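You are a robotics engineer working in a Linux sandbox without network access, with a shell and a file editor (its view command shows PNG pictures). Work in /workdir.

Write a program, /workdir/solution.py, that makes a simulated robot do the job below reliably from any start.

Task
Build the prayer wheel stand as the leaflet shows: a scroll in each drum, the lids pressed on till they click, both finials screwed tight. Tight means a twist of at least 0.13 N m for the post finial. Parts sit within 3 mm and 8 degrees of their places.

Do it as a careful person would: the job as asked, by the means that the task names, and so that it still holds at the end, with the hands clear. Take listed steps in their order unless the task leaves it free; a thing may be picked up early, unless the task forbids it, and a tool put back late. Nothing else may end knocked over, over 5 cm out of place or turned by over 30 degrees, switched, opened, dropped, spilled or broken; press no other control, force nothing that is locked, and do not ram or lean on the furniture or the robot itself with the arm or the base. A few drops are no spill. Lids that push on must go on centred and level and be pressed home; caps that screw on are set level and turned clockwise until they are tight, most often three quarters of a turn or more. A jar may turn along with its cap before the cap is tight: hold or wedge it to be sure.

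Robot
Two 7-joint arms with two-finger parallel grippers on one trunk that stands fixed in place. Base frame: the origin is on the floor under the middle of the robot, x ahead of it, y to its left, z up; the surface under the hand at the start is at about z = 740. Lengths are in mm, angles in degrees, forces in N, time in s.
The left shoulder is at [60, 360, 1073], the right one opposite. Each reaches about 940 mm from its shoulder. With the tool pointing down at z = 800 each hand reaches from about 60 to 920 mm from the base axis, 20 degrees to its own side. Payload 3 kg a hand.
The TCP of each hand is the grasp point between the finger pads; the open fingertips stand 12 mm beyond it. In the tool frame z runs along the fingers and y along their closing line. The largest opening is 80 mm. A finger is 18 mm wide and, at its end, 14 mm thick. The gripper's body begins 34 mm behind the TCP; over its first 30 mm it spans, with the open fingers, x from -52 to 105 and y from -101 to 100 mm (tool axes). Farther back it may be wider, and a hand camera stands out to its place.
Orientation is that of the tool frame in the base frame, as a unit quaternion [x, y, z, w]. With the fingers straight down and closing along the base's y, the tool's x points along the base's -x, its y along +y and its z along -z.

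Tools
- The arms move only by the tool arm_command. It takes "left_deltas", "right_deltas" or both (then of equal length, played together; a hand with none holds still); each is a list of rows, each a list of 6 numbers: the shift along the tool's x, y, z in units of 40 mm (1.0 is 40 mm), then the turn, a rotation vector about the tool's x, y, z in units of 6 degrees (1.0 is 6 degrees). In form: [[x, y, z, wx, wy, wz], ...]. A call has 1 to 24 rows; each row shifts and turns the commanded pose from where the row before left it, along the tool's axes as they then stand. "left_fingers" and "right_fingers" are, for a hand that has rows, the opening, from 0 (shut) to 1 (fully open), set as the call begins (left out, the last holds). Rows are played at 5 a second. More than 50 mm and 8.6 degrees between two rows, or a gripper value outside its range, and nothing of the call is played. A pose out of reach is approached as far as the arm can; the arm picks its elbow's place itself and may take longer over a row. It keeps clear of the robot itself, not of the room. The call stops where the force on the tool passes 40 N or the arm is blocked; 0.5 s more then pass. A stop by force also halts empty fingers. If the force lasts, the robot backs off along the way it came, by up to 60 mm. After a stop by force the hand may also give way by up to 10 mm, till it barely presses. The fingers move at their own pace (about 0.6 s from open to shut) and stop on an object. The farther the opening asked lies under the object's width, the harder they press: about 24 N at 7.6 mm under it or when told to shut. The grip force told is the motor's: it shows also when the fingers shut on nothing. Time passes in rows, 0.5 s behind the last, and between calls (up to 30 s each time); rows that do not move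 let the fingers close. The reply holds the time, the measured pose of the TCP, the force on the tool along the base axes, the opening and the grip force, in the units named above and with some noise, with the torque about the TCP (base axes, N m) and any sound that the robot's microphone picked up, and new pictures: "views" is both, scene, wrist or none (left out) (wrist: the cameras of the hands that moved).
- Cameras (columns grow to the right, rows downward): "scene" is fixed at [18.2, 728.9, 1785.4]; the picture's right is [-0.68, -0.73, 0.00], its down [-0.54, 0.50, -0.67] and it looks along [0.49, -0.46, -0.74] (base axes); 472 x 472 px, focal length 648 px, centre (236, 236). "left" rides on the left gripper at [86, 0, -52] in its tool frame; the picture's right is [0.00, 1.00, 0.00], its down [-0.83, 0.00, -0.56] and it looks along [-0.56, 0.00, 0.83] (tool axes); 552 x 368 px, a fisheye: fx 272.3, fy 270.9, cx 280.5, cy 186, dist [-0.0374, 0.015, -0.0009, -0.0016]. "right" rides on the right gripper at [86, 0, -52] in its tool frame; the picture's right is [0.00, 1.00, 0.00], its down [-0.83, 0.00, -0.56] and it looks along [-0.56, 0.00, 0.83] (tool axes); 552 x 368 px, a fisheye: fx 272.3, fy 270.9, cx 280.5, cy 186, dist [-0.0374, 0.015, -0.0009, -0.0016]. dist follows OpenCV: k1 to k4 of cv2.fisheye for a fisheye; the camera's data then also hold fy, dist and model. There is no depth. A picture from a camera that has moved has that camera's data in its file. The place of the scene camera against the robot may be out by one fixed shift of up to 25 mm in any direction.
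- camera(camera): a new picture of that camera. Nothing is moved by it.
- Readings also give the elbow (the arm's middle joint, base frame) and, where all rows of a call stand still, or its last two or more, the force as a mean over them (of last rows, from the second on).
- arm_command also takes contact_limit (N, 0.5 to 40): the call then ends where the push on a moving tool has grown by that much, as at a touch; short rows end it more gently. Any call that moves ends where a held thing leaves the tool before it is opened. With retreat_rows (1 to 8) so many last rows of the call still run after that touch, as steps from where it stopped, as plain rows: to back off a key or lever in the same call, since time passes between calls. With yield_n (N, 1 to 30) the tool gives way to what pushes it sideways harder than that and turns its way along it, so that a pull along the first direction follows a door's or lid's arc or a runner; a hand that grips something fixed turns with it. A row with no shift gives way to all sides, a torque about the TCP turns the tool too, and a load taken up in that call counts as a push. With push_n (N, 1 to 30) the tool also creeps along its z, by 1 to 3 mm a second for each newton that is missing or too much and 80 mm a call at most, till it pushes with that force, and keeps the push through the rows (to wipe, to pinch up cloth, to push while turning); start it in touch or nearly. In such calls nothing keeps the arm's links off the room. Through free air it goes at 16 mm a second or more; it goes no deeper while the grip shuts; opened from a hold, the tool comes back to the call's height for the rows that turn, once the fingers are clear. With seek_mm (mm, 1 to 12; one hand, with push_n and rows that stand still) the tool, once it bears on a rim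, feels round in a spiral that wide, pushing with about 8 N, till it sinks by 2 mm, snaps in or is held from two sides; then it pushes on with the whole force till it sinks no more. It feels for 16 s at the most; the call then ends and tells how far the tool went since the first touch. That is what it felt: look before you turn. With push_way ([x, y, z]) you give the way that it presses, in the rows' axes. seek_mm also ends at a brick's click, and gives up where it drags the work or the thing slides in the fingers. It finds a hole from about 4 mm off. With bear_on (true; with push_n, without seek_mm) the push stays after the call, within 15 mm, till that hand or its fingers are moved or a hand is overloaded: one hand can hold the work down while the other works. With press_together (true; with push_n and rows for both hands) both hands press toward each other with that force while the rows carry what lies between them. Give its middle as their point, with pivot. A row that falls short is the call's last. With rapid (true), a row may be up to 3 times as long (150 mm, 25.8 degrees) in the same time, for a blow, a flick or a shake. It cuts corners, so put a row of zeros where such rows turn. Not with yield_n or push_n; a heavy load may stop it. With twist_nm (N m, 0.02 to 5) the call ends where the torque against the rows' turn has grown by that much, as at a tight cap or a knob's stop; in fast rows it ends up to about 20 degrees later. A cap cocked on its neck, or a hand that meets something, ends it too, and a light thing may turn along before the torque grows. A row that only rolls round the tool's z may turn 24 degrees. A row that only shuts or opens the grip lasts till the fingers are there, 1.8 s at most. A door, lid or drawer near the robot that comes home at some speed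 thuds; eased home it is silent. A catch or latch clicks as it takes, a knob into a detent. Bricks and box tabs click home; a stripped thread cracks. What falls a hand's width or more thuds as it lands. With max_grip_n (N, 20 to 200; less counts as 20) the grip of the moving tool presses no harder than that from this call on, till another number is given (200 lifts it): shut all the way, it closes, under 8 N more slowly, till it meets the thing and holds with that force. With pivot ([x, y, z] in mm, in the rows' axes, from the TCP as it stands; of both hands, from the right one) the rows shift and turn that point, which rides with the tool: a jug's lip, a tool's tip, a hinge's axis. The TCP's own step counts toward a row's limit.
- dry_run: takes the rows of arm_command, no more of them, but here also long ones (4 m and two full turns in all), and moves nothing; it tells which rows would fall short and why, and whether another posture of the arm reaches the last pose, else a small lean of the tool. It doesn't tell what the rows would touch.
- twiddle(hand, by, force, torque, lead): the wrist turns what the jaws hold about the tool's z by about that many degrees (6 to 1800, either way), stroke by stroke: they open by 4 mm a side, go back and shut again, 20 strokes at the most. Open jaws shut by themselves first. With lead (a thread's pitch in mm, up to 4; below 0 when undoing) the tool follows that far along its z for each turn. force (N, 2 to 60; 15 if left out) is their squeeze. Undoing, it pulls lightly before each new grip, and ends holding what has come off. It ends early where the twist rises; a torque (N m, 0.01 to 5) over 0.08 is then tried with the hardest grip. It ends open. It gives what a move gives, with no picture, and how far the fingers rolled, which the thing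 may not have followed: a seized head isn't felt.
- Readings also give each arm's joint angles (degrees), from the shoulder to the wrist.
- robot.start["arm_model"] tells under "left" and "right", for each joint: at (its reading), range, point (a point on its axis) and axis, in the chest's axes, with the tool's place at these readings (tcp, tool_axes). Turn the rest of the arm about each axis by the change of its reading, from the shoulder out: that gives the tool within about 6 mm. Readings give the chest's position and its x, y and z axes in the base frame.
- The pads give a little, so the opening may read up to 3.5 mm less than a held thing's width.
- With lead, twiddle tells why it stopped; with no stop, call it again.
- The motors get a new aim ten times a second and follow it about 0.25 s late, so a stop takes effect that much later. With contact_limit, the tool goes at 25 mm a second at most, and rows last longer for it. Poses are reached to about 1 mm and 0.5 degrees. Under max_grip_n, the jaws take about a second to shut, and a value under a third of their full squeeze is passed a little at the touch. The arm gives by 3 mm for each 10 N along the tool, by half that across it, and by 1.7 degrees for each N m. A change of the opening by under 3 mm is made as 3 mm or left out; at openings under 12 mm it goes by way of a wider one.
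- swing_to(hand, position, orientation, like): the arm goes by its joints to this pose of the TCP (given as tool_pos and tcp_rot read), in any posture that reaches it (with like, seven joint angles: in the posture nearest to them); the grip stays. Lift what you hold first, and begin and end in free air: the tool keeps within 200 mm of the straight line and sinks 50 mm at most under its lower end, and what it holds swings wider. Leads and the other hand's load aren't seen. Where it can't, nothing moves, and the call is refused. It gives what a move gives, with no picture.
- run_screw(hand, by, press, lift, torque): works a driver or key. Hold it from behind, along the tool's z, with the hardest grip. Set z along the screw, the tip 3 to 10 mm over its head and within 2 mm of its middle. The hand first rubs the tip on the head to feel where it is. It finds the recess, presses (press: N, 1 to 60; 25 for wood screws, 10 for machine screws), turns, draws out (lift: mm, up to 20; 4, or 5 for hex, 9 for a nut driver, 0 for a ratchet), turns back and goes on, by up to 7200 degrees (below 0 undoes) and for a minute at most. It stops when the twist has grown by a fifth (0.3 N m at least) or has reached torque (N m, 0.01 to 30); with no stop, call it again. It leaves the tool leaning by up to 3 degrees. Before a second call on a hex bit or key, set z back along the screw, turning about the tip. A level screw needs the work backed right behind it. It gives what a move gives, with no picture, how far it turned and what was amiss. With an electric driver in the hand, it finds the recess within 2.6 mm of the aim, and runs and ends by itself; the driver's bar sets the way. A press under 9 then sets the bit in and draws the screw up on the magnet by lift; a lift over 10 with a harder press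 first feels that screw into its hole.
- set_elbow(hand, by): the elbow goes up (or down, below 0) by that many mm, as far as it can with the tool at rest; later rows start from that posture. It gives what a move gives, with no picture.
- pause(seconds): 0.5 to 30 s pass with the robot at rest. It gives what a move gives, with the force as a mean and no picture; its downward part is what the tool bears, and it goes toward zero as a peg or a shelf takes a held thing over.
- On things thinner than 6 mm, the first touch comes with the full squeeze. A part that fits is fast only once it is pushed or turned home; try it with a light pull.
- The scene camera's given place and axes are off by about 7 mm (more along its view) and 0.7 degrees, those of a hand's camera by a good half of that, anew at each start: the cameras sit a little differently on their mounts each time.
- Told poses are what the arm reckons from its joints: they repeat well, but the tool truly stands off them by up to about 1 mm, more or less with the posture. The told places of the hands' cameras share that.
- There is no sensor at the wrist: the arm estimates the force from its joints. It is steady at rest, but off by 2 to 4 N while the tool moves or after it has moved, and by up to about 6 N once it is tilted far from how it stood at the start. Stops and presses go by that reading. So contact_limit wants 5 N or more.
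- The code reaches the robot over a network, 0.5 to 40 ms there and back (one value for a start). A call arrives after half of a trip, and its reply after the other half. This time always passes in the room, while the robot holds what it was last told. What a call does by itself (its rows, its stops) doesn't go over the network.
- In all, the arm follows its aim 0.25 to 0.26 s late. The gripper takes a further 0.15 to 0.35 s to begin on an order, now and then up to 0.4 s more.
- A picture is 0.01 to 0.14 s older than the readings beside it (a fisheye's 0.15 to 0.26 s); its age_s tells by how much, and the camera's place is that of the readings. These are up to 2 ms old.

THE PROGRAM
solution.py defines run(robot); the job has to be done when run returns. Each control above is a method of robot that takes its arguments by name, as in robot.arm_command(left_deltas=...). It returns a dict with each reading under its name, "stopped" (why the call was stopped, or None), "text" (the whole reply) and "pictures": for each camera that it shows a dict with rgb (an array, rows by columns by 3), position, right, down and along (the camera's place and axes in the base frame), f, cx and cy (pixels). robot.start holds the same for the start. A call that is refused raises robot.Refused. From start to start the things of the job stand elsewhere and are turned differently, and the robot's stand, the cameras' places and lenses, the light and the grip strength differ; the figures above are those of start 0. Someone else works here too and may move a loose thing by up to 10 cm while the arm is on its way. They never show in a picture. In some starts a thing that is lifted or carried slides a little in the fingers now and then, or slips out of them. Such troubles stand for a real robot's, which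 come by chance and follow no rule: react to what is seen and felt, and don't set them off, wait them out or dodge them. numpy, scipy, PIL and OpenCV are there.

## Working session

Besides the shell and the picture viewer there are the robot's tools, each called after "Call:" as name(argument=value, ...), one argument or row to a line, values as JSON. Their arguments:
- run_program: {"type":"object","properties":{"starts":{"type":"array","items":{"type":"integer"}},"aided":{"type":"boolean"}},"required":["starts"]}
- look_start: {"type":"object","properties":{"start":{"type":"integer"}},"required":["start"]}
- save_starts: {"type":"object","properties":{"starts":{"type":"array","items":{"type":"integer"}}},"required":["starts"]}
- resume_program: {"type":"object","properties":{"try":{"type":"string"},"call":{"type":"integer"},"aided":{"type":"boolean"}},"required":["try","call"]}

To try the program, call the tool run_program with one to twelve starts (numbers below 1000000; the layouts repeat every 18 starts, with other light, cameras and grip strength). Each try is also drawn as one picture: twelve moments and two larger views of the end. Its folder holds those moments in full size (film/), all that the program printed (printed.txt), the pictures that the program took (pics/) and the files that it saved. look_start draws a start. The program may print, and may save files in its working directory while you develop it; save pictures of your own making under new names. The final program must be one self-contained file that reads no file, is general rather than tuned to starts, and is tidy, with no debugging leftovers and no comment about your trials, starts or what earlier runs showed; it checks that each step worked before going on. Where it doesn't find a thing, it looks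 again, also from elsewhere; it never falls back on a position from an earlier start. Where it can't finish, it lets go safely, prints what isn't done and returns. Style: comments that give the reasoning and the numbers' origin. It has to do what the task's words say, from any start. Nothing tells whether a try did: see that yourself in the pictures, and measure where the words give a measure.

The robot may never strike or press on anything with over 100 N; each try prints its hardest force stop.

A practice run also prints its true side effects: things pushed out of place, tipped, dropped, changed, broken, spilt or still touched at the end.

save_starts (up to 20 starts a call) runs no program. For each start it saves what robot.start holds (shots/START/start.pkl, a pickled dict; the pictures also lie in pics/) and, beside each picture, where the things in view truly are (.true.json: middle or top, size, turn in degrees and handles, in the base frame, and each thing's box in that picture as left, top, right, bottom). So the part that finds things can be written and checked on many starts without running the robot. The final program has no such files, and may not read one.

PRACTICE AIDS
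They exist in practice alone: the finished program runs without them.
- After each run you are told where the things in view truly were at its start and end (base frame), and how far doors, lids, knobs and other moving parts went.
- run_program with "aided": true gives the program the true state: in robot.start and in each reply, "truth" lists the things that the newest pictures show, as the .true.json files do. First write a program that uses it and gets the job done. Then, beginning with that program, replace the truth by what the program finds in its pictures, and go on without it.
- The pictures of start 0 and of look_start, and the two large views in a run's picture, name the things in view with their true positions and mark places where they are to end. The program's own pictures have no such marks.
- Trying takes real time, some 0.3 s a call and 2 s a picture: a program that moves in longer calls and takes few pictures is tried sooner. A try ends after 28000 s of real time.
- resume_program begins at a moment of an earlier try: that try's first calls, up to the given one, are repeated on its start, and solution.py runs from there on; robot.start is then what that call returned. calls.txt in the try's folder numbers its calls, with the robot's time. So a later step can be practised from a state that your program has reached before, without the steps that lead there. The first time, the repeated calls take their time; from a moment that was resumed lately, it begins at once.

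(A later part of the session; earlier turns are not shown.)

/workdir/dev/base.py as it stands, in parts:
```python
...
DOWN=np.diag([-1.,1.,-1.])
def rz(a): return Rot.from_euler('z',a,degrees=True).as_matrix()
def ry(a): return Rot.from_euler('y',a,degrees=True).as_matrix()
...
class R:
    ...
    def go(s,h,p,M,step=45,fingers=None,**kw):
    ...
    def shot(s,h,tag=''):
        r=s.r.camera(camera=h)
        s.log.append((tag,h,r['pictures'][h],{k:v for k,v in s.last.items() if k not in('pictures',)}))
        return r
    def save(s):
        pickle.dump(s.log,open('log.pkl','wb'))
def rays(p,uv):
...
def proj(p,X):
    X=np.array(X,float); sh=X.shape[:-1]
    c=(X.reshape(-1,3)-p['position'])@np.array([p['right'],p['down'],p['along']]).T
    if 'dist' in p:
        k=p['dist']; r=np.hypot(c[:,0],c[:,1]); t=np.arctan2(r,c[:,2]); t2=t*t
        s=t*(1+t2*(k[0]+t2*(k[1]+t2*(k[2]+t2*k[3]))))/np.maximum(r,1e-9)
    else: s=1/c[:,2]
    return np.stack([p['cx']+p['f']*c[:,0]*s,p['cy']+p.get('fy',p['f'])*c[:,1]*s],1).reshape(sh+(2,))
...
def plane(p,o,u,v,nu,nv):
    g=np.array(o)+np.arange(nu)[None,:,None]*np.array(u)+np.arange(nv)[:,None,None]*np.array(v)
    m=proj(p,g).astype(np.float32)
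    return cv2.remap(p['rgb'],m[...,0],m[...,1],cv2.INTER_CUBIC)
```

```bash
cd /workdir; head -56 runs/005_start0/printed.txt | cut -c1-900; cat > dev/mont.py <<'E'
import sys,pickle,cv2,numpy as np
L=pickle.load(open(sys.argv[1],'rb'))
idx=eval(sys.argv[2]); nc=int(sys.argv[3]); sc=float(sys.argv[4]) if len(sys.argv)>4 else 1
ims=[]
for i in idx:
    im=L[i][2]['rgb'].copy()
    im=cv2.resize(im,None,fx=sc,fy=sc,interpolation=cv2.INTER_CUBIC if sc>1 else cv2.INTER_AREA)
    cv2.putText(im,f'{i} {L[i][0]}',(2,14),0,0.45,(0,255,255),1); ims.append(im)
while len(ims)%nc: ims.append(ims[0]*0)
cv2.imwrite('dev/m.png',np.vstack([np.hstack(ims[i:i+nc]) for i in range(0,len(ims),nc)])[...,::-1])
E
python3 dev/mont.py runs/005_start0/log.pkl "[0,3,5,10,11,12,14,16,17,19,20,23]" 3
```

```text
left go [600. 400. 950.] err [0.3 0.5 0.6] ang [-0.11  0.11 -0.11] F [-0.3, -0.5, 0.6] op 80.0 None t 1.7
zero rows
[-0.1 -0.1 -0.7] [0.001, 1.0, 0.0, -0.001] [0.5, 0.2, 0.7] 2.5
[-0.1 -0.2 -0.7] [0.001, 1.0, 0.0, -0.001] [0.4, 0.1, 0.6] 3.2
[-0.1 -0.2 -0.7] [0.001, 1.0, 0.0, -0.001] [0.4, 0.1, 0.6] 3.9
pause [-0.1 -0.2 -0.7] [0.001, 1.0, 0.0, -0.001] [0.5, 0.2, 0.5]
pause [-0.1 -0.2 -0.7] [0.001, 1.0, 0.0, -0.001] [0.4, 0.1, 0.6]
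0.2 [-0.1 -0.2 -0.7] [0.001, 1.0, 0.0, -0.001] [0.4, 0.2, 0.6]
0.2 [-0.1 -0.2 -0.7] [0.001, 1.0, 0.0, -0.001] [0.4, 0.2, 0.6]
0.2 [-0.1 -0.2 -0.7] [0.001, 1.0, 0.0, -0.001] [0.3, 0.2, 0.6]
-0.2 [-0.1 -0.2 -0.7] [0.001, 1.0, 0.0, -0.001] [0.4, 0.1, 0.5]
-0.2 [-0.1 -0.2 -0.7] [0.001, 1.0, 0.0, -0.001] [0.5, 0.2, 0.6]
-0.2 [-0.1 -0.2 -0.7] [0.001, 1.0, 0.0, -0.001] [0.4, 0.2, 0.5]
0.5 [-0.1 -0.2 -0.7] [0.001, 1.0, 0.0, -0.001] [0.5, 0.1, 0.5]
0.5 [-0.1 -0.2 -0.7] [0.001, 1.0, 0.0, -0.001] [0.5, 0.1, 0.5]
0.5 [-0.3  1.3 -0.7] [0.001, 1.0, 0.0, -0.001] [0.5, -0.8, 0.4]
-0.5 [-0.3  1.2 -0.7] [0.001, 1.0, 0.0, -0.001] [0.5, -0.8, 0.5]
-0.5 [-0.1 -0.2 -0.9] [0.001, 1.0, 0.0, -0.001] [0.3, 0.2, 0.0]
-0.5 [-0.1 -0.1 -0.9] [0.001, 1.0, 0.0, -0.001] [0.3, 0.1, 0.0]
1 [-0.1  0.  -0.9] [0.001, 1.0, 0.0, -0.001] [0.4, 0.1, 0.0]
1 [-0.1  1.6 -0.8] [0.001, 1.0, 0.0, -0.001] [-0.2, 0.8, -0.5]
1 [-0.3  3.  -0.8] [0.001, 1.0, 0.0, -0.001] [0.3, 1.2, 0.6]
-1 [-0.3  1.5 -0.8] [0.001, 1.0, 0.0, -0.001] [-0.6, 2.2, 1.7]
-1 [-0.1  0.1 -0.8] [0.001, 1.0, 0.0, -0.001] [-0.9, 3.0, 0.2]
-1 [-0.1  0.3 -0.7] [0.001, 1.0, 0.0, -0.001] [-0.8, 3.1, 0.3]
3 [-0.4  2.4 -0.8] [0.001, 1.0, 0.0, -0.001] [-0.9, 0.9, 0.3]
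3 [ 0.   5.4 -0.7] [0.001, 1.0, 0.0, -0.001] [-0.7, -1.6, 1.2]
3 [ 0.   8.2 -0.4] [0.001, 1.0, 0.0, -0.001] [0.4, 0.3, 1.6]
-3 [ 0.5  5.8 -0.8] [0.001, 1.0, 0.0, -0.001] [0.5, 2.5, 0.9]
-3 [-0.3  2.5 -0.9] [0.001, 1.0, 0.0, -0.001] [1.3, 1.6, -0.8]
-3 [ 0.  -0.6 -1. ] [0.001, 1.0, 0.0, -0.001] [0.5, 3.2, -0.6]
10 [-0.5  9.7 -0.9] [0.001, 1.0, 0.0, -0.001] [0.5, -1.4, 0.2]
10 [-0.2 19.1 -0.8] [0.001, 1.0, 0.0, -0.001] [0.1, -0.6, -1.9]
10 [ 0.4 30.1 -0.8] [0.001, 1.0, 0.0, -0.001] [-1.7, -1.1, -1.5]
-10 [-0.6 20.  -0.8] [0.001, 1.0, 0.001, 0.0] [-0.2, 0.9, 0.0]
-10 [-0.5  9.8 -0.9] [0.0, 1.0, 0.001, 0.0] [0.8, 1.6, 0.8]
-10 [-0.2 -0.3 -1.1] [0.0, 1.0, 0.001, -0.001] [-0.8, 3.0, 0.4]
{'stopped': None, 'text': 'left hand would fall short: row 1 (row 1: the arm is stretched; short by 58.0 mm and 0.0 degrees; no clear posture reaches the last pose from here)', 'left hand would fall short': 'row 1 (row 1: the arm is stretched; short by 58.0 mm and 0.0 degrees; no clear posture reaches the last pose from here)', 'truth': [{'name': 'shell bearing ring', 'centre': [627.0, -77.0, 744.0], 'size': [22.0, 21.0, 9.0], 'yaw': 99.0, 'tilt': 0, 'foot_top_z': [740.0, 749.0]}, {'name': 'blue prayer drum', 'centre': [709.0, 390.0, 765.0], 'size': [53.0, 53.0, 50.0], 'yaw': 55.0, 'tilt': 0, 'foot_top_z': [740.0, 790.0]}, {'name': 'mantra scroll', 'centre': [545.0, 516.0, 760.0], 'size': [40.0, 38.0, 40.0], 'yaw': 3.0, 'tilt': 0, 'foot_top_z': [740.0, 780.0]}, {'name': 'shell bearing ring', 'centre': [710.0, -243.0, 744.0], 'size': [22.0, 21.0, 9.0], 'yaw': 15.0, 'tilt': 0, 'foot_top_z'
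{'stopped': None, 'text': 'every row is in reach', 'every row is in reach': '', 'truth': [{'name': 'shell bearing ring', 'centre': [627.0, -77.0, 744.0], 'size': [22.0, 21.0, 9.0], 'yaw': 99.0, 'tilt': 0, 'foot_top_z': [740.0, 749.0]}, {'name': 'blue prayer drum', 'centre': [709.0, 390.0, 765.0], 'size': [53.0, 53.0, 50.0], 'yaw': 55.0, 'tilt': 0, 'foot_top_z': [740.0, 790.0]}, {'name': 'mantra scroll', 'centre': [545.0, 516.0, 760.0], 'size': [40.0, 38.0, 40.0], 'yaw': 3.0, 'tilt': 0, 'foot_top_z': [740.0, 780.0]}, {'name': 'shell bearing ring', 'centre': [710.0, -243.0, 744.0], 'size': [22.0, 21.0, 9.0], 'yaw': 15.0, 'tilt': 0, 'foot_top_z': [740.0, 749.0]}, {'name': 'red prayer drum', 'centre': [598.0, 441.0, 765.0], 'size': [53.0, 53.0, 50.0], 'yaw': 6.0, 'tilt': 0, 'foot_top_z': [740.0, 790.0]}, {'name': 'mantra scroll', 'centre': [511.0, 401.0, 760.0], 'size': [40.0, 38.0, 40.0], '
{'stopped': None, 'text': 'left hand would fall short: row 3 (row 3: joint 2, 7 at its end (1 is at the shoulder); short by 1.0 mm and 114.0 degrees; another posture of the arm reaches the last pose)', 'left hand would fall short': 'row 3 (row 3: joint 2, 7 at its end (1 is at the shoulder); short by 1.0 mm and 114.0 degrees; another posture of the arm reaches the last pose)', 'truth': [{'name': 'shell bearing ring', 'centre': [627.0, -77.0, 744.0], 'size': [22.0, 21.0, 9.0], 'yaw': 99.0, 'tilt': 0, 'foot_top_z': [740.0, 749.0]}, {'name': 'blue prayer drum', 'centre': [709.0, 390.0, 765.0], 'size': [53.0, 53.0, 50.0], 'yaw': 55.0, 'tilt': 0, 'foot_top_z': [740.0, 790.0]}, {'name': 'mantra scroll', 'centre': [545.0, 516.0, 760.0], 'size': [40.0, 38.0, 40.0], 'yaw': 3.0, 'tilt': 0, 'foot_top_z': [740.0, 780.0]}, {'name': 'shell bearing ring', 'centre': [710.0, -243.0, 744.0], 'size': [22.0
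left go [538. 480. 937.] err [-0.8 -0.2 -0.7] ang [-0.11  0.   -0.11] F [0.7, 0.4, 0.9] op 80.0 None t 29.4
left go [632.1 480.  933.4] err [0.8 0.3 1.1] ang [ 0.   -0.18  0.  ] F [1.0, 2.0, -0.1] op 80.0 None t 32.0
left go [562. 422. 937.] err [ 0.2 -0.3  0. ] ang [-0.08 -0.41  0.03] F [1.0, -0.4, 0.3] op 80.0 None t 34.9
left go [620. 398. 937.] err [ 0.  -0.4 -0.4] ang [-0.16  0.32  0.4 ] F [-1.8, 0.4, -1.2] op 80.0 None t 37.6
left go [620.  495.2 913.6] err [ 0.7 -0.4  0.4] ang [-0.   -0.04 -0.16] F [1.3, 1.3, -0.8] op 80.0 None t 40.7
left go [606.  480.  875.1] err [-0.7  1.3 -0.6] ang [ 0.11 -0.13 -0.01] F [-0.4, -0.6, 0.4] op 80.0 None t 45.4
left go [562. 538. 937.] err [-0.  -1.   0.4] ang [-0.15 -0.06 -0.13] F [0.5, 1.5, 0.7] op 80.0 None t 48.1
left go [620. 562. 937.] err [0.1 0.8 0.8] ang [ 0.08  0.24 -0.08] F [0.8, -0.4, 0.0] op 80.0 None t 50.9
left go [620.  464.8 913.6] err [ 0.1 -0.4 -0.9] ang [ 0.07 -0.29  0.18] F [0.4, 2.8, 1.2] op 80.0 None t 53.3
left go [467.1 480.  928.8] err [-0.2  0.6 -0.4] ang [ 0.   -0.17  0.  ] F [1.6, -0.2, -0.4] op 80.0 None t 57.6
left go [ 700.  150. 1000.] err [ 0.4 -0.6 -0.2] ang [0.11 0.34 0.  ] F [0.0, 1.7, 0.5] op 80.0 None t 61.1
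left go [702.   50.  932.5] err [-0.4 -0.5  0.3] ang [ 0.23 -0.23  0.11] F [-0.9, 2.2, 1.2] op 80.0 None t 62.2
left go [702.  150.  932.5] err [-0.4 -0.5 -0.7] ang [-0.34  0.11 -0.11] F [1.3, -0.9, 0.5] op 80.0 None t 64.3
left go [702.  250.  932.5] err [-0.4 -0.3  0.2] ang [-0.34  0.   -0.11] F [-0.4, 0.4, 0.0] op 80.0 None t 66.5
left go [701.4  51.4 932.5] err [-0.1  0.1 -0.1] ang [ 0.19 -0.17  0.18] F [-0.2, 1.0, 0.4] op 80.0 None t 69.2
left go [701.4 151.4 932.5] err [ 0.3 -1.4 -0.1] ang [ 0.04 -0.11 -0.23] F [1.4, 0.2, 1.4] op 80.0 None t 72.1
```

View /workdir/dev/m.png

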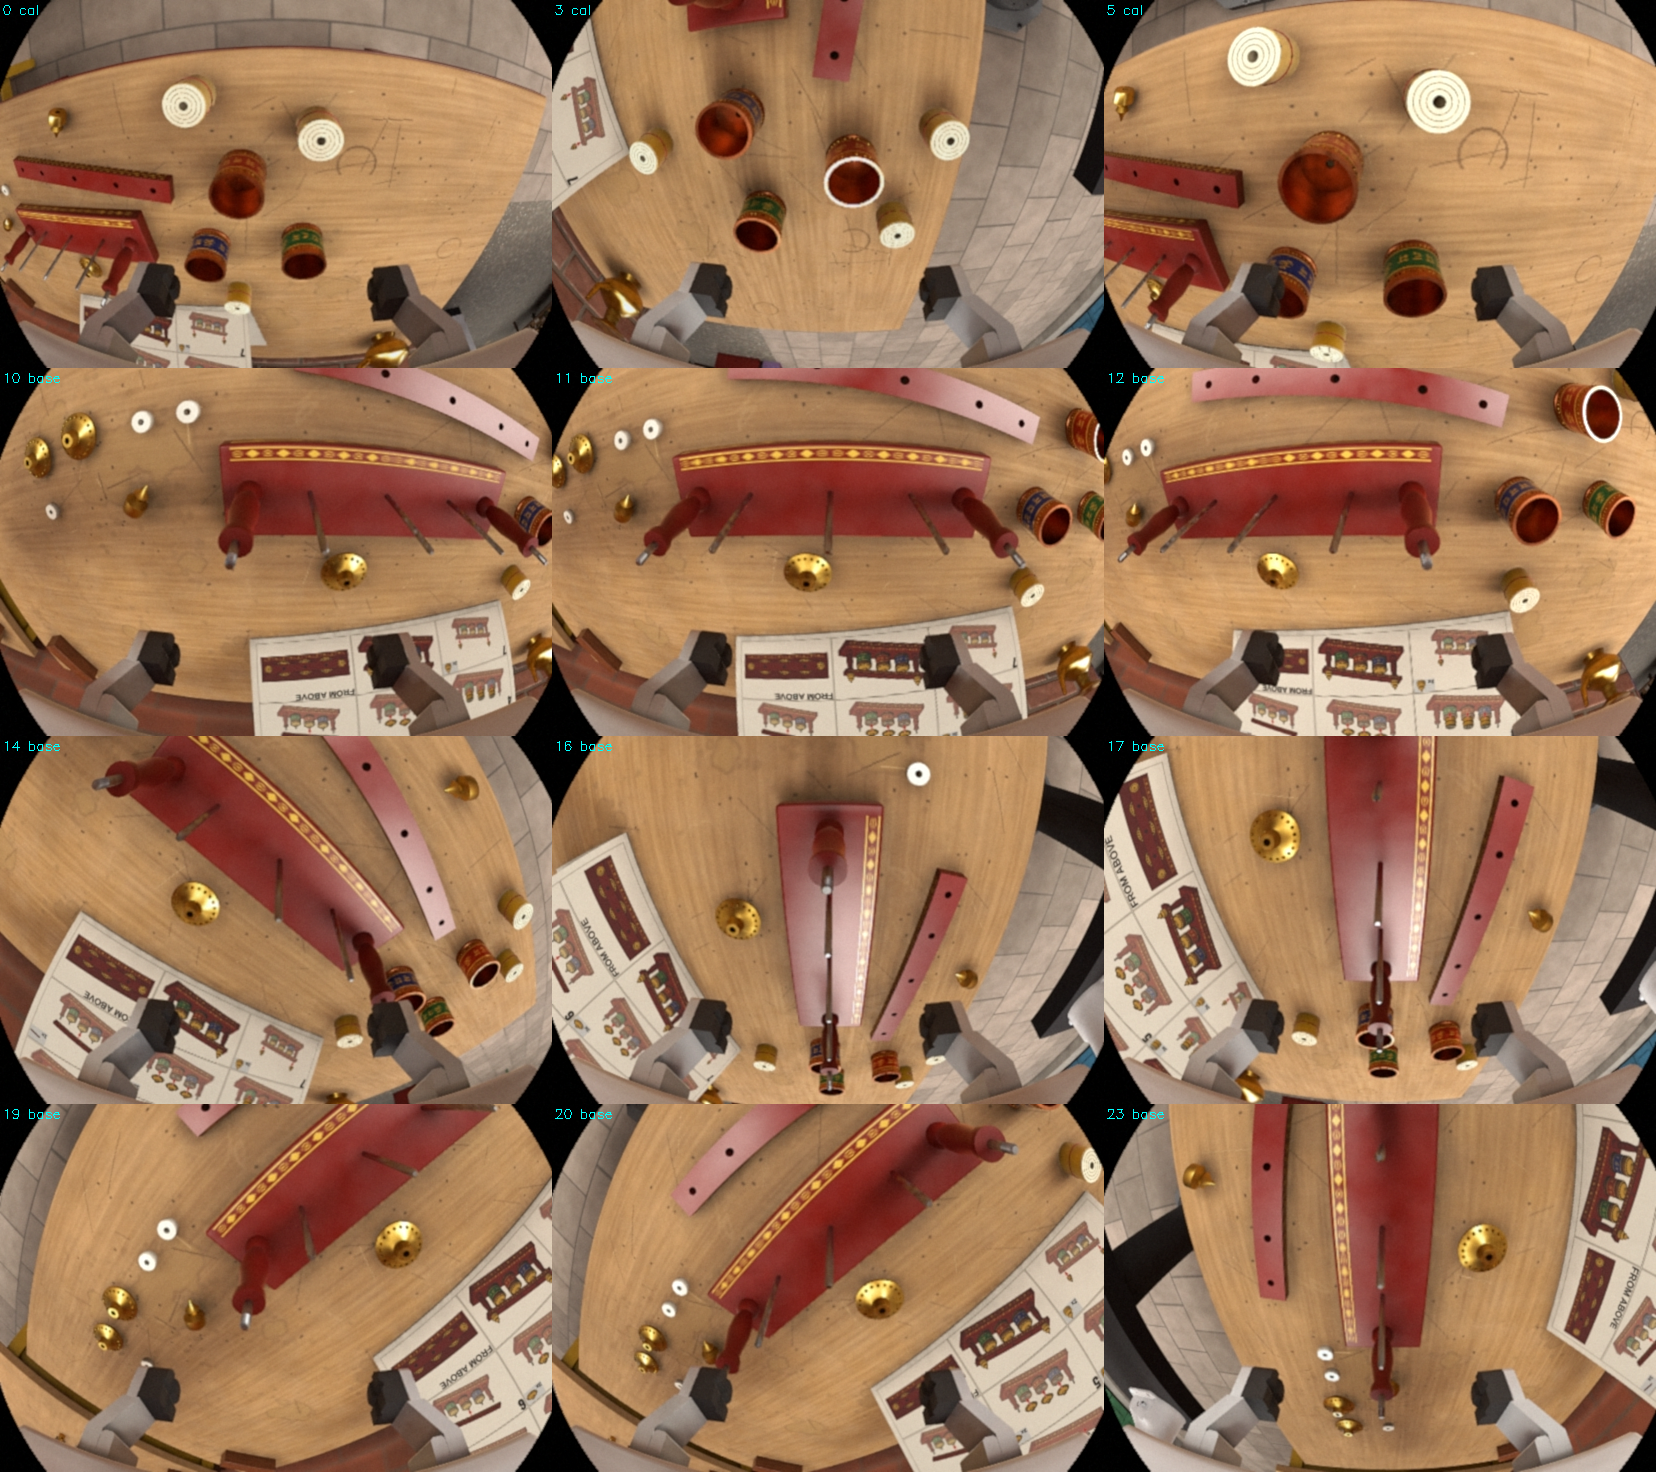

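```bash
cd /workdir
cat > dev/cal.py <<'E'
import sys,time; sys.path.insert(0,'dev')
from base import *
from scipy.optimize import least_squares
def mount(p,x):
    A=np.array([p['right'],p['down'],p['along']])
    q=dict(p); q['position']=np.array(p['position'])+A.T@x[:3]
    B=Rot.from_rotvec(np.radians(x[3:6])).as_matrix().T@A
    q['right'],q['down'],q['along']=B
    if len(x)>7:
        q['f']=p['f']*(1+x[7]/100); q['fy']=p['fy']*(1+x[7]/100); q['cx']=p['cx']+x[8]; q['cy']=p['cy']+x[9]
    return q
def hit(p,uv,z):
    d=rays(p,uv); return p['position']+d*((z-p['position'][2])/d[:,2])[:,None]
def prep(p):
    f=p['rgb'].astype(np.float32)+4
    g=cv2.GaussianBlur(np.log(f),(0,0),1.0)
    a=g[...,0]-g[...,1]; b=g[...,1]-g[...,2]
    m=np.median(a[60:240,130:420]),np.median(b[60:240,130:420])
    ok=(abs(a-m[0])<0.09)&(abs(b-m[1])<0.13)
    ok[255:]=0
    ok=cv2.erode(cv2.morphologyEx(ok.astype(np.uint8),cv2.MORPH_CLOSE,np.ones((3,3))),np.ones((5,5)))
    return np.log(f.mean(2)),ok
def calibrate(P,c,x=None,free=7,verbose=True):
    x=np.zeros(free); x[6]=740
    pre=[prep(p) for p in P]
    N=480; s=1.0
    gx,gy=np.meshgrid(np.arange(N),np.arange(N),indexing='ij')
    o=np.array([c[0]-N*s/2,c[1]-N*s/2])
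    for it,(sr,hp) in enumerate(((14,24),(4,16),(3,16))):
        Q=[mount(p,x) for p in P]; I=[]
        for q,(g,ok) in zip(Q,pre):
            G=np.stack([o[0]+gx*s,o[1]+gy*s,np.full(gx.shape,x[6])],-1)
            m=proj(q,G).astype(np.float32)
            im=cv2.remap(g,m[...,0],m[...,1],cv2.INTER_CUBIC); k=cv2.remap(ok,m[...,0],m[...,1],cv2.INTER_NEAREST)
            v=G-q['position']; k[np.linalg.norm(v,axis=2)**2/abs(v[...,2])>520]=0
            k=k.astype(np.float32)
            w=lambda sg:cv2.GaussianBlur(im*k,(0,0),sg)/(cv2.GaussianBlur(k,(0,0),sg)+1e-3)
            I.append(((w(1.0)-w(4))*k,k))
        M=[]
        for i in range(len(P)):
            for j in range(i+1,len(P)):
                for a in range(40,N-40,32):
                    for b in range(40,N-40,32):
                        if I[i][1][a-hp:a+hp,b-hp:b+hp].mean()<0.97 or I[j][1][a-hp:a+hp,b-hp:b+hp].mean()<0.97: continue
                        r=cv2.matchTemplate(I[j][0][a-hp-sr:a+hp+sr,b-hp-sr:b+hp+sr],I[i][0][a-hp:a+hp,b-hp:b+hp],cv2.TM_CCOEFF_NORMED)
                        u,v=np.unravel_index(r.argmax(),r.shape)
                        if r[u,v]<0.6 or min(u,v)==0 or max(u,v)==2*sr: continue
                        n=r[u-1:u+2,v-1:v+2]
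                        g=np.array([n[2,1]-n[0,1],n[1,2]-n[1,0]])/2
                        xy=(n[2,2]+n[0,0]-n[0,2]-n[2,0])/4
                        H=-np.array([[n[2,1]+n[0,1]-2*n[1,1],xy],[xy,n[1,2]+n[1,0]-2*n[1,1]]])
                        if np.linalg.eigvalsh(H)[0]<0.02: continue
                        d=np.linalg.solve(H,g)+[u-sr,v-sr]
                        A=np.r_[o+np.array([a,b])*s,x[6]]; B=A+np.r_[d*s,0]
                        M.append((i,j,*proj(Q[i],A),*proj(Q[j],B),*np.linalg.cholesky(H/0.1).ravel()))
        M=np.array(M); ii=M[:,0].astype(int); jj=M[:,1].astype(int); W=M[:,6:].reshape(-1,2,2)
        def diff(x):
            A=np.zeros((len(M),3));B=A.copy()
            for k,p in enumerate(P):
                q=mount(p,x)
                if (ii==k).any(): A[ii==k]=hit(q,M[ii==k,2:4],x[6])
                if (jj==k).any(): B[jj==k]=hit(q,M[jj==k,4:6],x[6])
            return (A-B)[:,:2]
        res=lambda x:np.einsum('nij,ni->nj',W,diff(x)).ravel()
        sol=least_squares(res,x,loss='cauchy',f_scale=(1.5 if it==0 else 0.4)); x=sol.x
        if verbose: print(it,len(M),x.round(2),'med',np.median(abs(diff(x)),axis=0).round(3))
    if verbose:
        d=diff(x)
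        for k in range(len(P)): print(k,(ii==k).sum()+(jj==k).sum(),np.median(np.vstack([d[ii==k],-d[jj==k]]),axis=0).round(2))
    return x
if __name__=='__main__':
    L=pickle.load(open('runs/005_start0/log.pkl','rb'))
    for h,c in (('left',(620,480)),('right',(620,-250))):
        P=[l[2] for l in L if l[0]=='cal' and l[1]==h]
        t=time.time(); calibrate(P,c); print(time.time()-t)
        print(calibrate(P,c,free=10,verbose=False).round(2))
        for sub in ((0,1,3,7),(0,4,8,5),(2,4,6,9),(1,3,5,8)):
            print(sub,calibrate([P[i] for i in sub],c,verbose=False).round(2))
E
python3 dev/cal.py
```

```text
0 450 [ 4.5700e+00 -2.0200e+00 -9.0000e-01 -1.0000e-01 -1.7000e-01 -2.1000e-01
  7.4005e+02] med [0.107 0.153]
1 711 [ 4.5000e+00 -1.9600e+00 -1.0300e+00 -9.0000e-02 -1.5000e-01 -2.5000e-01
  7.4009e+02] med [0.122 0.181]
2 702 [ 4.490e+00 -1.950e+00 -1.050e+00 -8.000e-02 -1.500e-01 -2.500e-01
  7.401e+02] med [0.121 0.178]
0 157 [-0.11 -0.03]
1 191 [-0.03  0.19]
2 103 [ 0.25 -0.06]
3 101 [0.01 0.1 ]
4 116 [ 0.   -0.06]
5 171 [0.04 0.07]
6 155 [ 0.08 -0.01]
7 164 [-0.07 -0.17]
8 174 [ 0.07 -0.  ]
9 72 [-0.23 -0.34]
2.084406614303589
[ 4.4800e+00 -2.1300e+00 -1.6500e+00  6.0000e-02  3.0000e-02 -3.0000e-01
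  7.4002e+02  3.4000e-01  8.5000e-01 -8.1000e-01]
(0, 1, 3, 7) [ 5.5900e+00 -1.5000e+00  3.9900e+00  3.0000e-02 -3.8000e-01  6.0000e-02
  7.3993e+02]
(0, 4, 8, 5) [ 4.330e+00 -2.270e+00 -8.500e-01 -1.400e-01 -1.200e-01 -4.500e-01
  7.398e+02]
(2, 4, 6, 9) [ 3.5300e+00 -1.4900e+00  5.1200e+00  1.1000e-01  2.0000e-02 -4.6000e-01
  7.3903e+02]
(1, 3, 5, 8) [ 4.650e+00 -1.590e+00 -2.280e+00 -2.000e-02 -1.900e-01 -3.400e-01
  7.404e+02]
0 1096 [ 3.5500e+00 -5.3000e-01  2.5000e-01 -3.8000e-01  6.0000e-02 -8.0000e-02
  7.4019e+02] med [0.101 0.208]
1 1266 [ 3.5300e+00 -6.4000e-01  7.0000e-01 -4.0000e-01  6.0000e-02 -8.0000e-02
  7.4012e+02] med [0.096 0.211]
2 1279 [ 3.5500e+00 -6.6000e-01  7.6000e-01 -4.0000e-01  6.0000e-02 -7.0000e-02
  7.4011e+02] med [0.097 0.215]
0 281 [-0.14 -0.06]
1 306 [-0.01 -0.14]
2 260 [-0.05  0.02]
3 262 [0.06 0.33]
4 271 [-0.01 -0.1 ]
5 311 [0.09 0.24]
6 224 [ 0.08 -0.28]
7 233 [ 0.02 -0.09]
8 237 [-0.01  0.12]
9 173 [-0.09 -0.05]
2.783360481262207
[ 3.6100e+00 -7.0000e-01 -1.9000e-01 -2.8000e-01  1.9000e-01 -7.0000e-02
  7.4003e+02  6.6000e-01  7.1000e-01 -5.6000e-01]
(0, 1, 3, 7) [ 4.1000e+00 -1.2000e-01  8.6800e+00 -2.5000e-01 -6.0000e-02  7.0000e-02
  7.3972e+02]
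(0, 4, 8, 5) [ 3.420e+00 -8.900e-01 -1.200e-01 -4.600e-01  9.000e-02 -3.400e-01
  7.401e+02]
(2, 4, 6, 9) [ 4.9100e+00  4.0000e-02  4.5400e+00 -2.0000e-01 -2.2000e-01  3.1000e-01
  7.3963e+02]
(1, 3, 5, 8) [ 3.0800e+00 -1.0000e-02 -3.9000e-01 -2.9000e-01  1.7000e-01 -4.5000e-01
  7.4085e+02]
```

```bash
cd /workdir; cat dev/base.py > solution.py; cat >> solution.py <<'E'
CAM=np.array([86,0,-52.])
def view(r,h,tgt,yaw,tilt,dist,tag,down=0):
    M=rz(yaw)@ry(tilt)@DOWN
    al=M@ry(down)@np.array([-0.56,0,0.83])
    c=np.array(tgt)-al*dist
    r.go(h,c-M@CAM,M)
    r.last=r.r.pause(seconds=0.5)
    r.shot(h,tag)
def run(robot):
    r=R(robot)
    bx,by=700,150
    r.go('left',[560,150,1000],DOWN)
    for dy in (0,72,125,-125):
        r.go('left',[560,by+dy,960],ry(-30)@DOWN)
        r.go('left',[655,by+dy,875],ry(-30)@DOWN); r.last=robot.pause(seconds=0.5); r.shot('left','side')
        r.go('left',[690,by+dy,895],ry(-15)@DOWN); r.last=robot.pause(seconds=0.5); r.shot('left','side')
        r.go('left',[760,by+dy,890],ry(0)@DOWN); r.last=robot.pause(seconds=0.5); r.shot('left','side')
        r.go('left',[700,by+dy,960],DOWN)
    # finial from above and from the side
    r.go('left',[560,211,960],DOWN)
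    for p,M in (([600,211,790],DOWN),([570,211,785],DOWN)):
        r.go('left',p,M); r.last=robot.pause(seconds=0.5); r.shot('left','finial')
    r.go('left',[560,211,960],DOWN)
    r.go('left',[500,500,1000],DOWN)
    # lid: lift, and look from the side
    r.go('right',[625,-162,900],DOWN)
    r.go('right',[625,-162,767],DOWN); r.shot('right','lid')
    r.last=robot.arm_command(right_deltas=[[0]*6]*5,right_fingers=0); print(r.last['text'])
    r.shot('right','lid held')
    r.go('right',[625,-162,930],DOWN); r.shot('right','lid held')
    r.go('right',[560,-30,960],rz(0)@DOWN)
    r.go('left',[560,250,960],rz(-90)@DOWN)
    r.go('left',[560,120,925],rz(-90)@ry(-45)@DOWN);r.last=robot.pause(seconds=0.5); r.shot('left','lid side')
    r.go('left',[560,250,960],rz(-90)@DOWN)
    r.go('right',[625,-162,930],DOWN)
    r.go('right',[625,-162,767.5],DOWN)
    r.go('right',[625,-162,767.5],DOWN,fingers=60)
    r.go('right',[625,-162,930],DOWN)
    r.save()
E
```

```text
(no output)
```

Call:
run_program(
  starts=[0],
)

```text
start 0: the program ran to its end; ended at 74 s after 71 calls; force stops 0; side effects: none; picture: runs/006_start0/film.png
truly, at the start (base frame, mm): shell bearing ring middle [627.0, -77.0, 744.0], turned 99.0 degrees; blue prayer drum middle [709.0, 390.0, 765.0], turned 55.0 degrees; mantra scroll middle [545.0, 516.0, 760.0], turned 3.0 degrees; shell bearing ring middle [710.0, -243.0, 744.0], turned 15.0 degrees; red prayer drum middle [598.0, 441.0, 765.0], turned 6.0 degrees; mantra scroll middle [511.0, 401.0, 760.0], turned -148.0 degrees; shell bearing ring middle [624.0, -29.0, 744.0], turned -44.0 degrees; green prayer drum middle [697.0, 509.0, 765.0], turned 130.0 degrees; mantra scroll middle [818.0, 416.0, 760.0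], turned 158.0 degrees; top beam middle [597.0, 211.0, 747.0], turned -98.0 degrees; drum lid middle [802.0, 124.0, 753.0], turned 165.0 degrees; drum lid middle [635.0, -243.0, 753.0], turned 95.0 degrees; drum lid middle [625.0, -162.0, 753.0], turned 113.0 degrees; post finial middle [520.0, 211.0, 753.0], turned -18.0 degrees; post finial middle [703.0, -91.0, 753.0], turned 137.0 degrees; wheel stand base middle [700.0, 150.0, 805.0], turned -90.0 degrees
truly, at the end (base frame, mm): shell bearing ring middle [627.0, -77.0, 744.0], turned 99.0 degrees; blue prayer drum middle [709.0, 390.0, 765.0], turned 55.0 degrees; mantra scroll middle [545.0, 516.0, 760.0], turned 3.0 degrees; shell bearing ring middle [710.0, -243.0, 744.0], turned 15.0 degrees; red prayer drum middle [598.0, 441.0, 765.0], turned 6.0 degrees; shell bearing ring middle [624.0, -29.0, 744.0], turned -44.0 degrees; green prayer drum middle [697.0, 509.0, 765.0], turned 130.0 degrees; mantra scroll middle [818.0, 416.0, 760.0], turned 158.0 degrees; top beam middle [597.0, 211.0, 747.0], turned -98.0 degrees; drum lid middle [802.0, 124.0, 753.0], turned 165.0 degrees; drum lid middle [635.0, -243.0, 753.0], turned 95.0 degrees; drum lid middle [625.0, -162.0, 753.0], turned 113.0 degrees; post finial middle [520.0, 211.0, 753.0], turned -18.0 degrees; post finial middle [703.0, -91.0, 753.0], turned 137.0 degrees; wheel stand base middle [700.0, 150.0, 805.0], turned -90.0 degrees; leaflet middle [994.0, 229.0, 873.0], turned -82.0 degrees
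p 80.0 None t 43.6
left go [600. 211. 790.] err [-0.2 -0.2 -0.2] ang [ 0.    0.   -0.11] F [-1.4, 1.3, 2.3] op 80.0 None t 45.7
left go [570. 211. 785.] err [ 0.9 -0.1 -1. ] ang [0.   0.   0.34] F [-0.5, 2.4, 0.5] op 80.0 None t 48.2
left go [560. 211. 960.] err [-0.8  0.8  0.6] ang [-0.11 -0.34  0.  ] F [1.2, 0.5, -1.8] op 80.0 None t 50.5
left go [ 500.  500. 1000.] err [1.  1.1 0.5] ang [-0.34  0.23 -0.23] F [1.1, -0.4, -0.2] op 80.0 None t 52.4
right go [ 625. -162.  900.] err [-0.8  0.2 -0.4] ang [-0.11  0.11  0.  ] F [0.0, -0.3, 2.1] op 80.0 None t 54.0
right go [ 625. -162.  767.] err [1.2 0.4 0.9] ang [0. 0. 0.] F [-1.5, 0.3, 0.7] op 80.0 None t 55.1
time: 57.4
left_tool_pos: [501.6, 500.3, 1000.3]
left_tcp_rot: [0.001, 1.0, -0.001, -0.002]
left_force: [0.3, -2.1, -1.2]
left_mean force: [0.33, -2.07, -1.16]
left_ft_torque: [0.16, 0.34, 0.08]
left_opening: 80.0
left_grip_force: 0.1
left_joint angles: [-118.0, 38.0, 104.7, 137.1, -42.3, 62.1, 13.5]
left_elbow: [47.1, 555.1, 1334.9]
right_tool_pos: [625.9, -162.1, 767.1]
right_tcp_rot: [0.0, 1.0, 0.0, -0.001]
right_force: [-0.9, -0.3, 0.4]
right_mean force: [-0.95, -0.13, 0.38]
right_ft_torque: [-0.09, 0.08, -0.02]
right_opening: 17.2
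right_grip_force: 23.9
right_joint angles: [14.3, 37.6, 4.7, 114.3, -6.0, 28.4, 23.3]
right_elbow: [308.2, -290.0, 1273.0]
right joints allow a turn about the tool's z of: [130.0, -270.0]
chest position: [-0.1, 0.0, 1073.0]
chest axes: [[1.0, 0.0, 0.0], [0.0, 1.0, 0.0], [0.0, 0.0, 1.0]]
right go [ 625. -162.  930.] err [-0.6 -0.4 -0.2] ang [ 0.   -0.11  0.11] F [0.0, -0.3, 1.4] op 17.2 None t 58.7
right go [560. -30. 960.] err [ 0.4 -1.   0.1] ang [ 0.11  0.   -0.11] F [-0.1, -0.8, 2.1] op 17.2 None t 60.0
left go [560. 250. 960.] err [-0.7  1.4 -0.6] ang [ 0.32 -0.16  0.16] F [0.5, 0.6, 1.1] op 80.0 None t 63.7
left go [560. 120. 925.] err [-1.  -0.7  1. ] ang [-0.18  0.13 -0.32] F [0.9, -1.3, -2.3] op 80.0 None t 65.6
left go [560. 250. 960.] err [-0.2 -0.7  1.2] ang [ 0.16 -0.16  0.4 ] F [0.8, -0.4, 0.7] op 80.0 None t 68.4
right go [ 625. -162.  930.] err [-1.2  0.2  0. ] ang [ 0.   -0.34 -0.46] F [0.1, 1.5, 0.4] op 17.2 None t 69.8
right go [ 625.  -162.   767.5] err [-0.1 -0.3  0.6] ang [-0.11 -0.11  0.11] F [-0.7, -1.4, 2.1] op 17.2 None t 71.1
right go [ 625.  -162.   767.5] err [ 0.5 -0.4 -0.1] ang [0.11 0.23 0.23] F [-0.4, -0.6, 2.2] op 59.7 None t 72.4
right go [ 625. -162.  930.] err [-0.1  0.7  0.5] ang [0.11 0.23 0.23] F [0.1, 0.4, 0.1] op 59.7 None t 73.8
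```

```bash
cd /workdir; python3 dev/mont.py runs/006_start0/log.pkl "[0,1,2,6,7,8,12,13,14,15,16,17]" 3
```

```text
(no output)
```

View /workdir/dev/m.png

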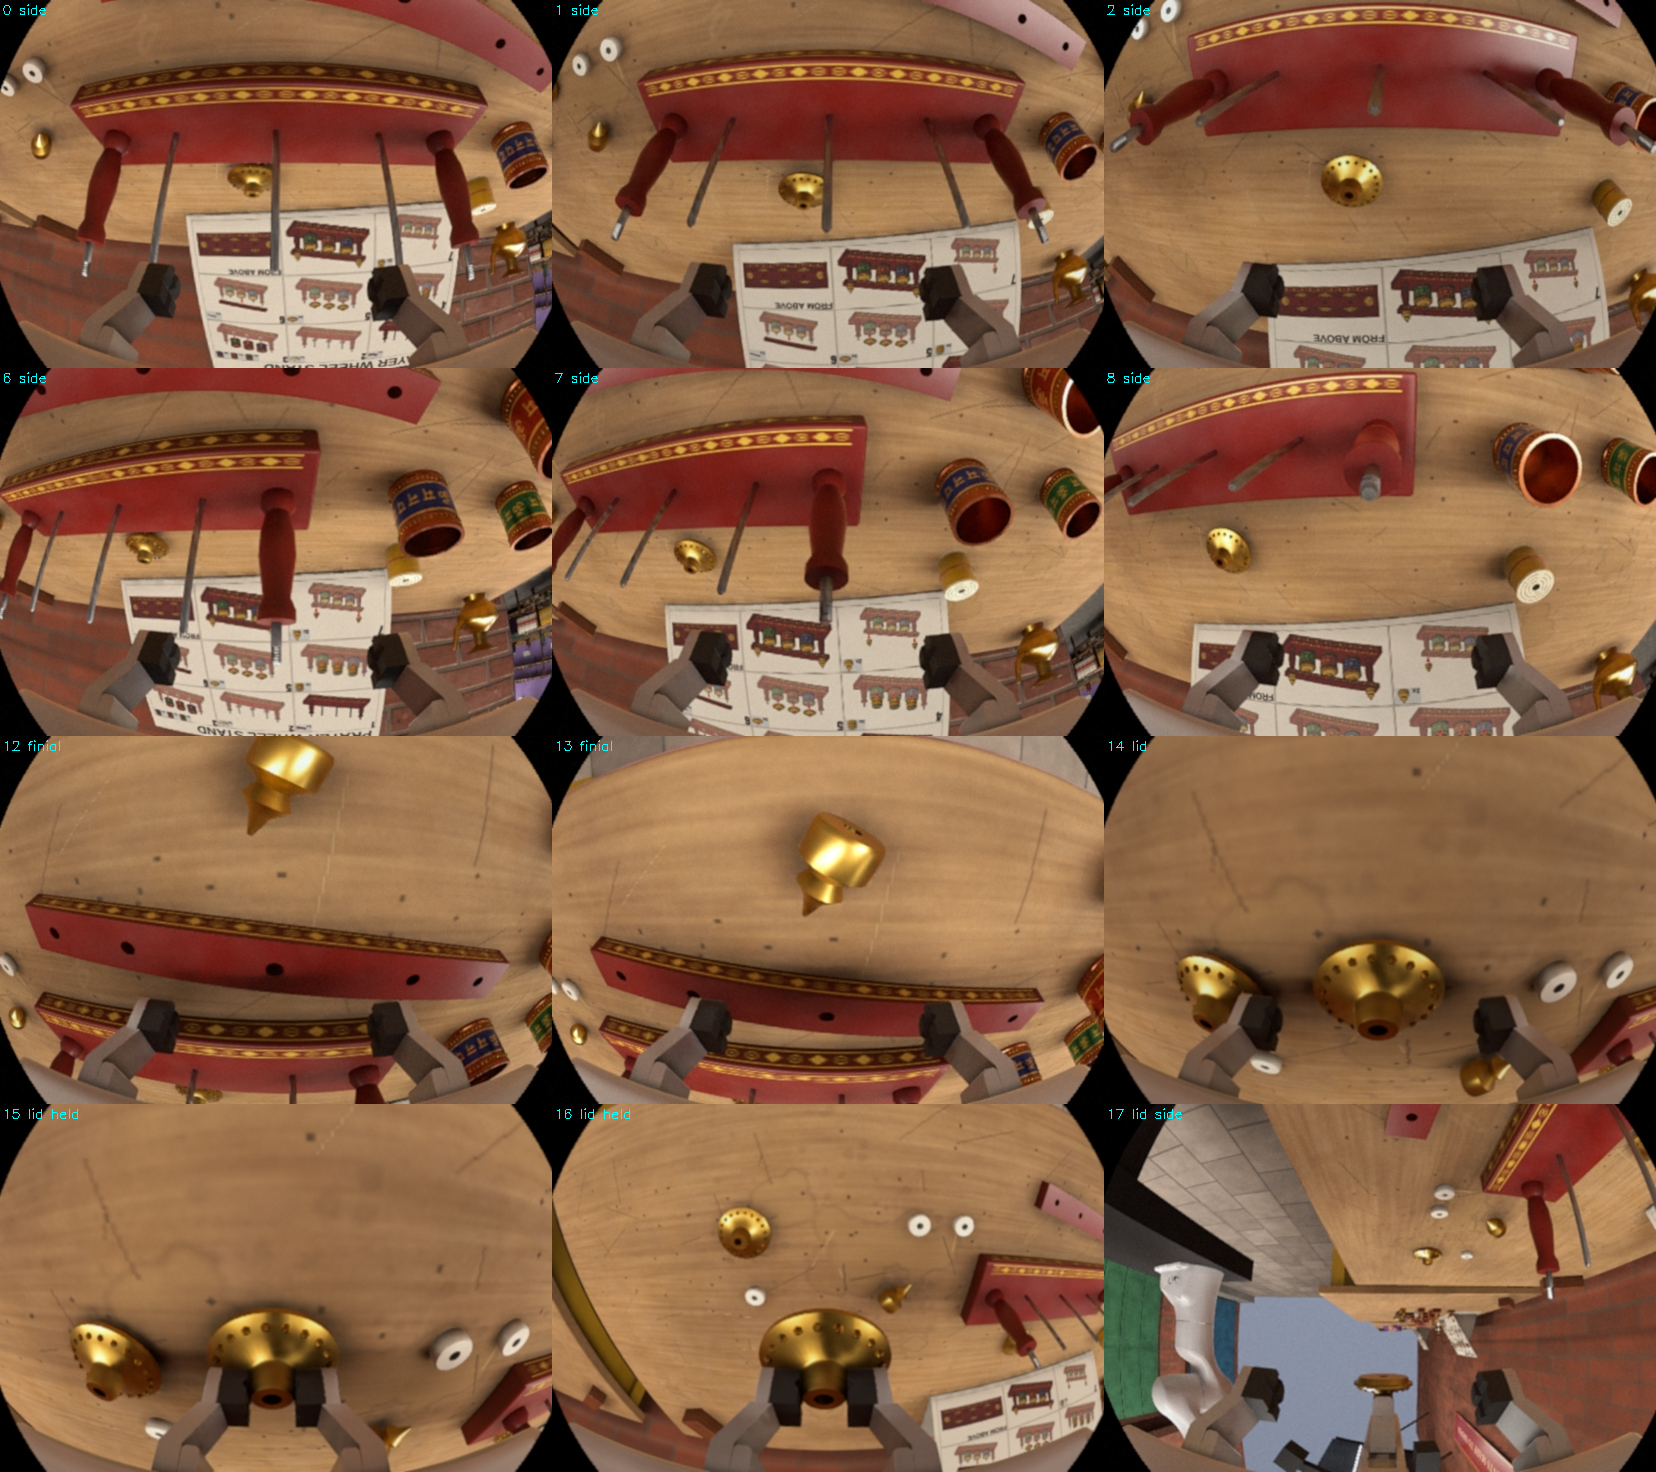

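```bash
cd /workdir; cat > dev/t4.py <<'E'
import sys; sys.path.insert(0,'dev')
from cal import *
np.set_printoptions(suppress=True)
XL=np.array([4.49,-1.95,-1.05,-0.08,-0.15,-0.25]); XR=np.array([3.55,-0.66,0.76,-0.4,0.06,-0.07])
L=pickle.load(open('runs/006_start0/log.pkl','rb'))
P=[mount(l[2],XL if l[1]=='left' else XR) for l in L]
def grid(im,s,x0,y0,dx,dy,step=10):
    im=im.copy()
    for i in range(0,im.shape[1]):
        v=x0+dx*i/s
        if abs(v/step-round(v/step))<1e-6:
            cv2.line(im,(i,0),(i,8),(0,255,255),1); cv2.putText(im,str(int(round(v))),(i-10,20),0,0.35,(0,255,255),1)
            im[::6,i]=(0,255,255)
    for j in range(0,im.shape[0]):
        v=y0+dy*j/s
        if abs(v/step-round(v/step))<1e-6:
            cv2.putText(im,str(int(round(v))),(0,j+4),0,0.35,(0,255,255),1); im[j,::6]=(0,255,255)
    return im
if __name__=='__main__':
    s=7;out=[]
    for k,y in ((0,150),(1,150),(3,222),(6,275),(7,275),(9,25)):
        im=plane(P[k],[700,y-20,880],[0,1/s,0],[0,0,-1/s],40*s,140*s)
        out.append(grid(im,s,-20,880,1,-1))
    cv2.imwrite('dev/m.png',np.hstack(out)[...,::-1])
    s=9;out=[]
    a=np.radians(-18); u=np.array([np.cos(a),np.sin(a),0]); v=np.array([-np.sin(a),np.cos(a),0])
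    for k in (12,13):
        im=plane(P[k],np.array([520,211,753])-30*u-30*v,v/s,u/s,60*s,60*s); out.append(grid(im,s,-30,-30,1,1,5))
    p=np.array(L[17][3]['right_tool_pos'])
    im=plane(P[17],p+[-30,0,10],[1/s,0,0],[0,0,-1/s],60*s,60*s); out.append(grid(im,s,-30,10,1,-1,5))
    cv2.imwrite('dev/m1.png',np.hstack(out)[...,::-1])
E
python3 dev/t4.py
```

```text
(no output)
```

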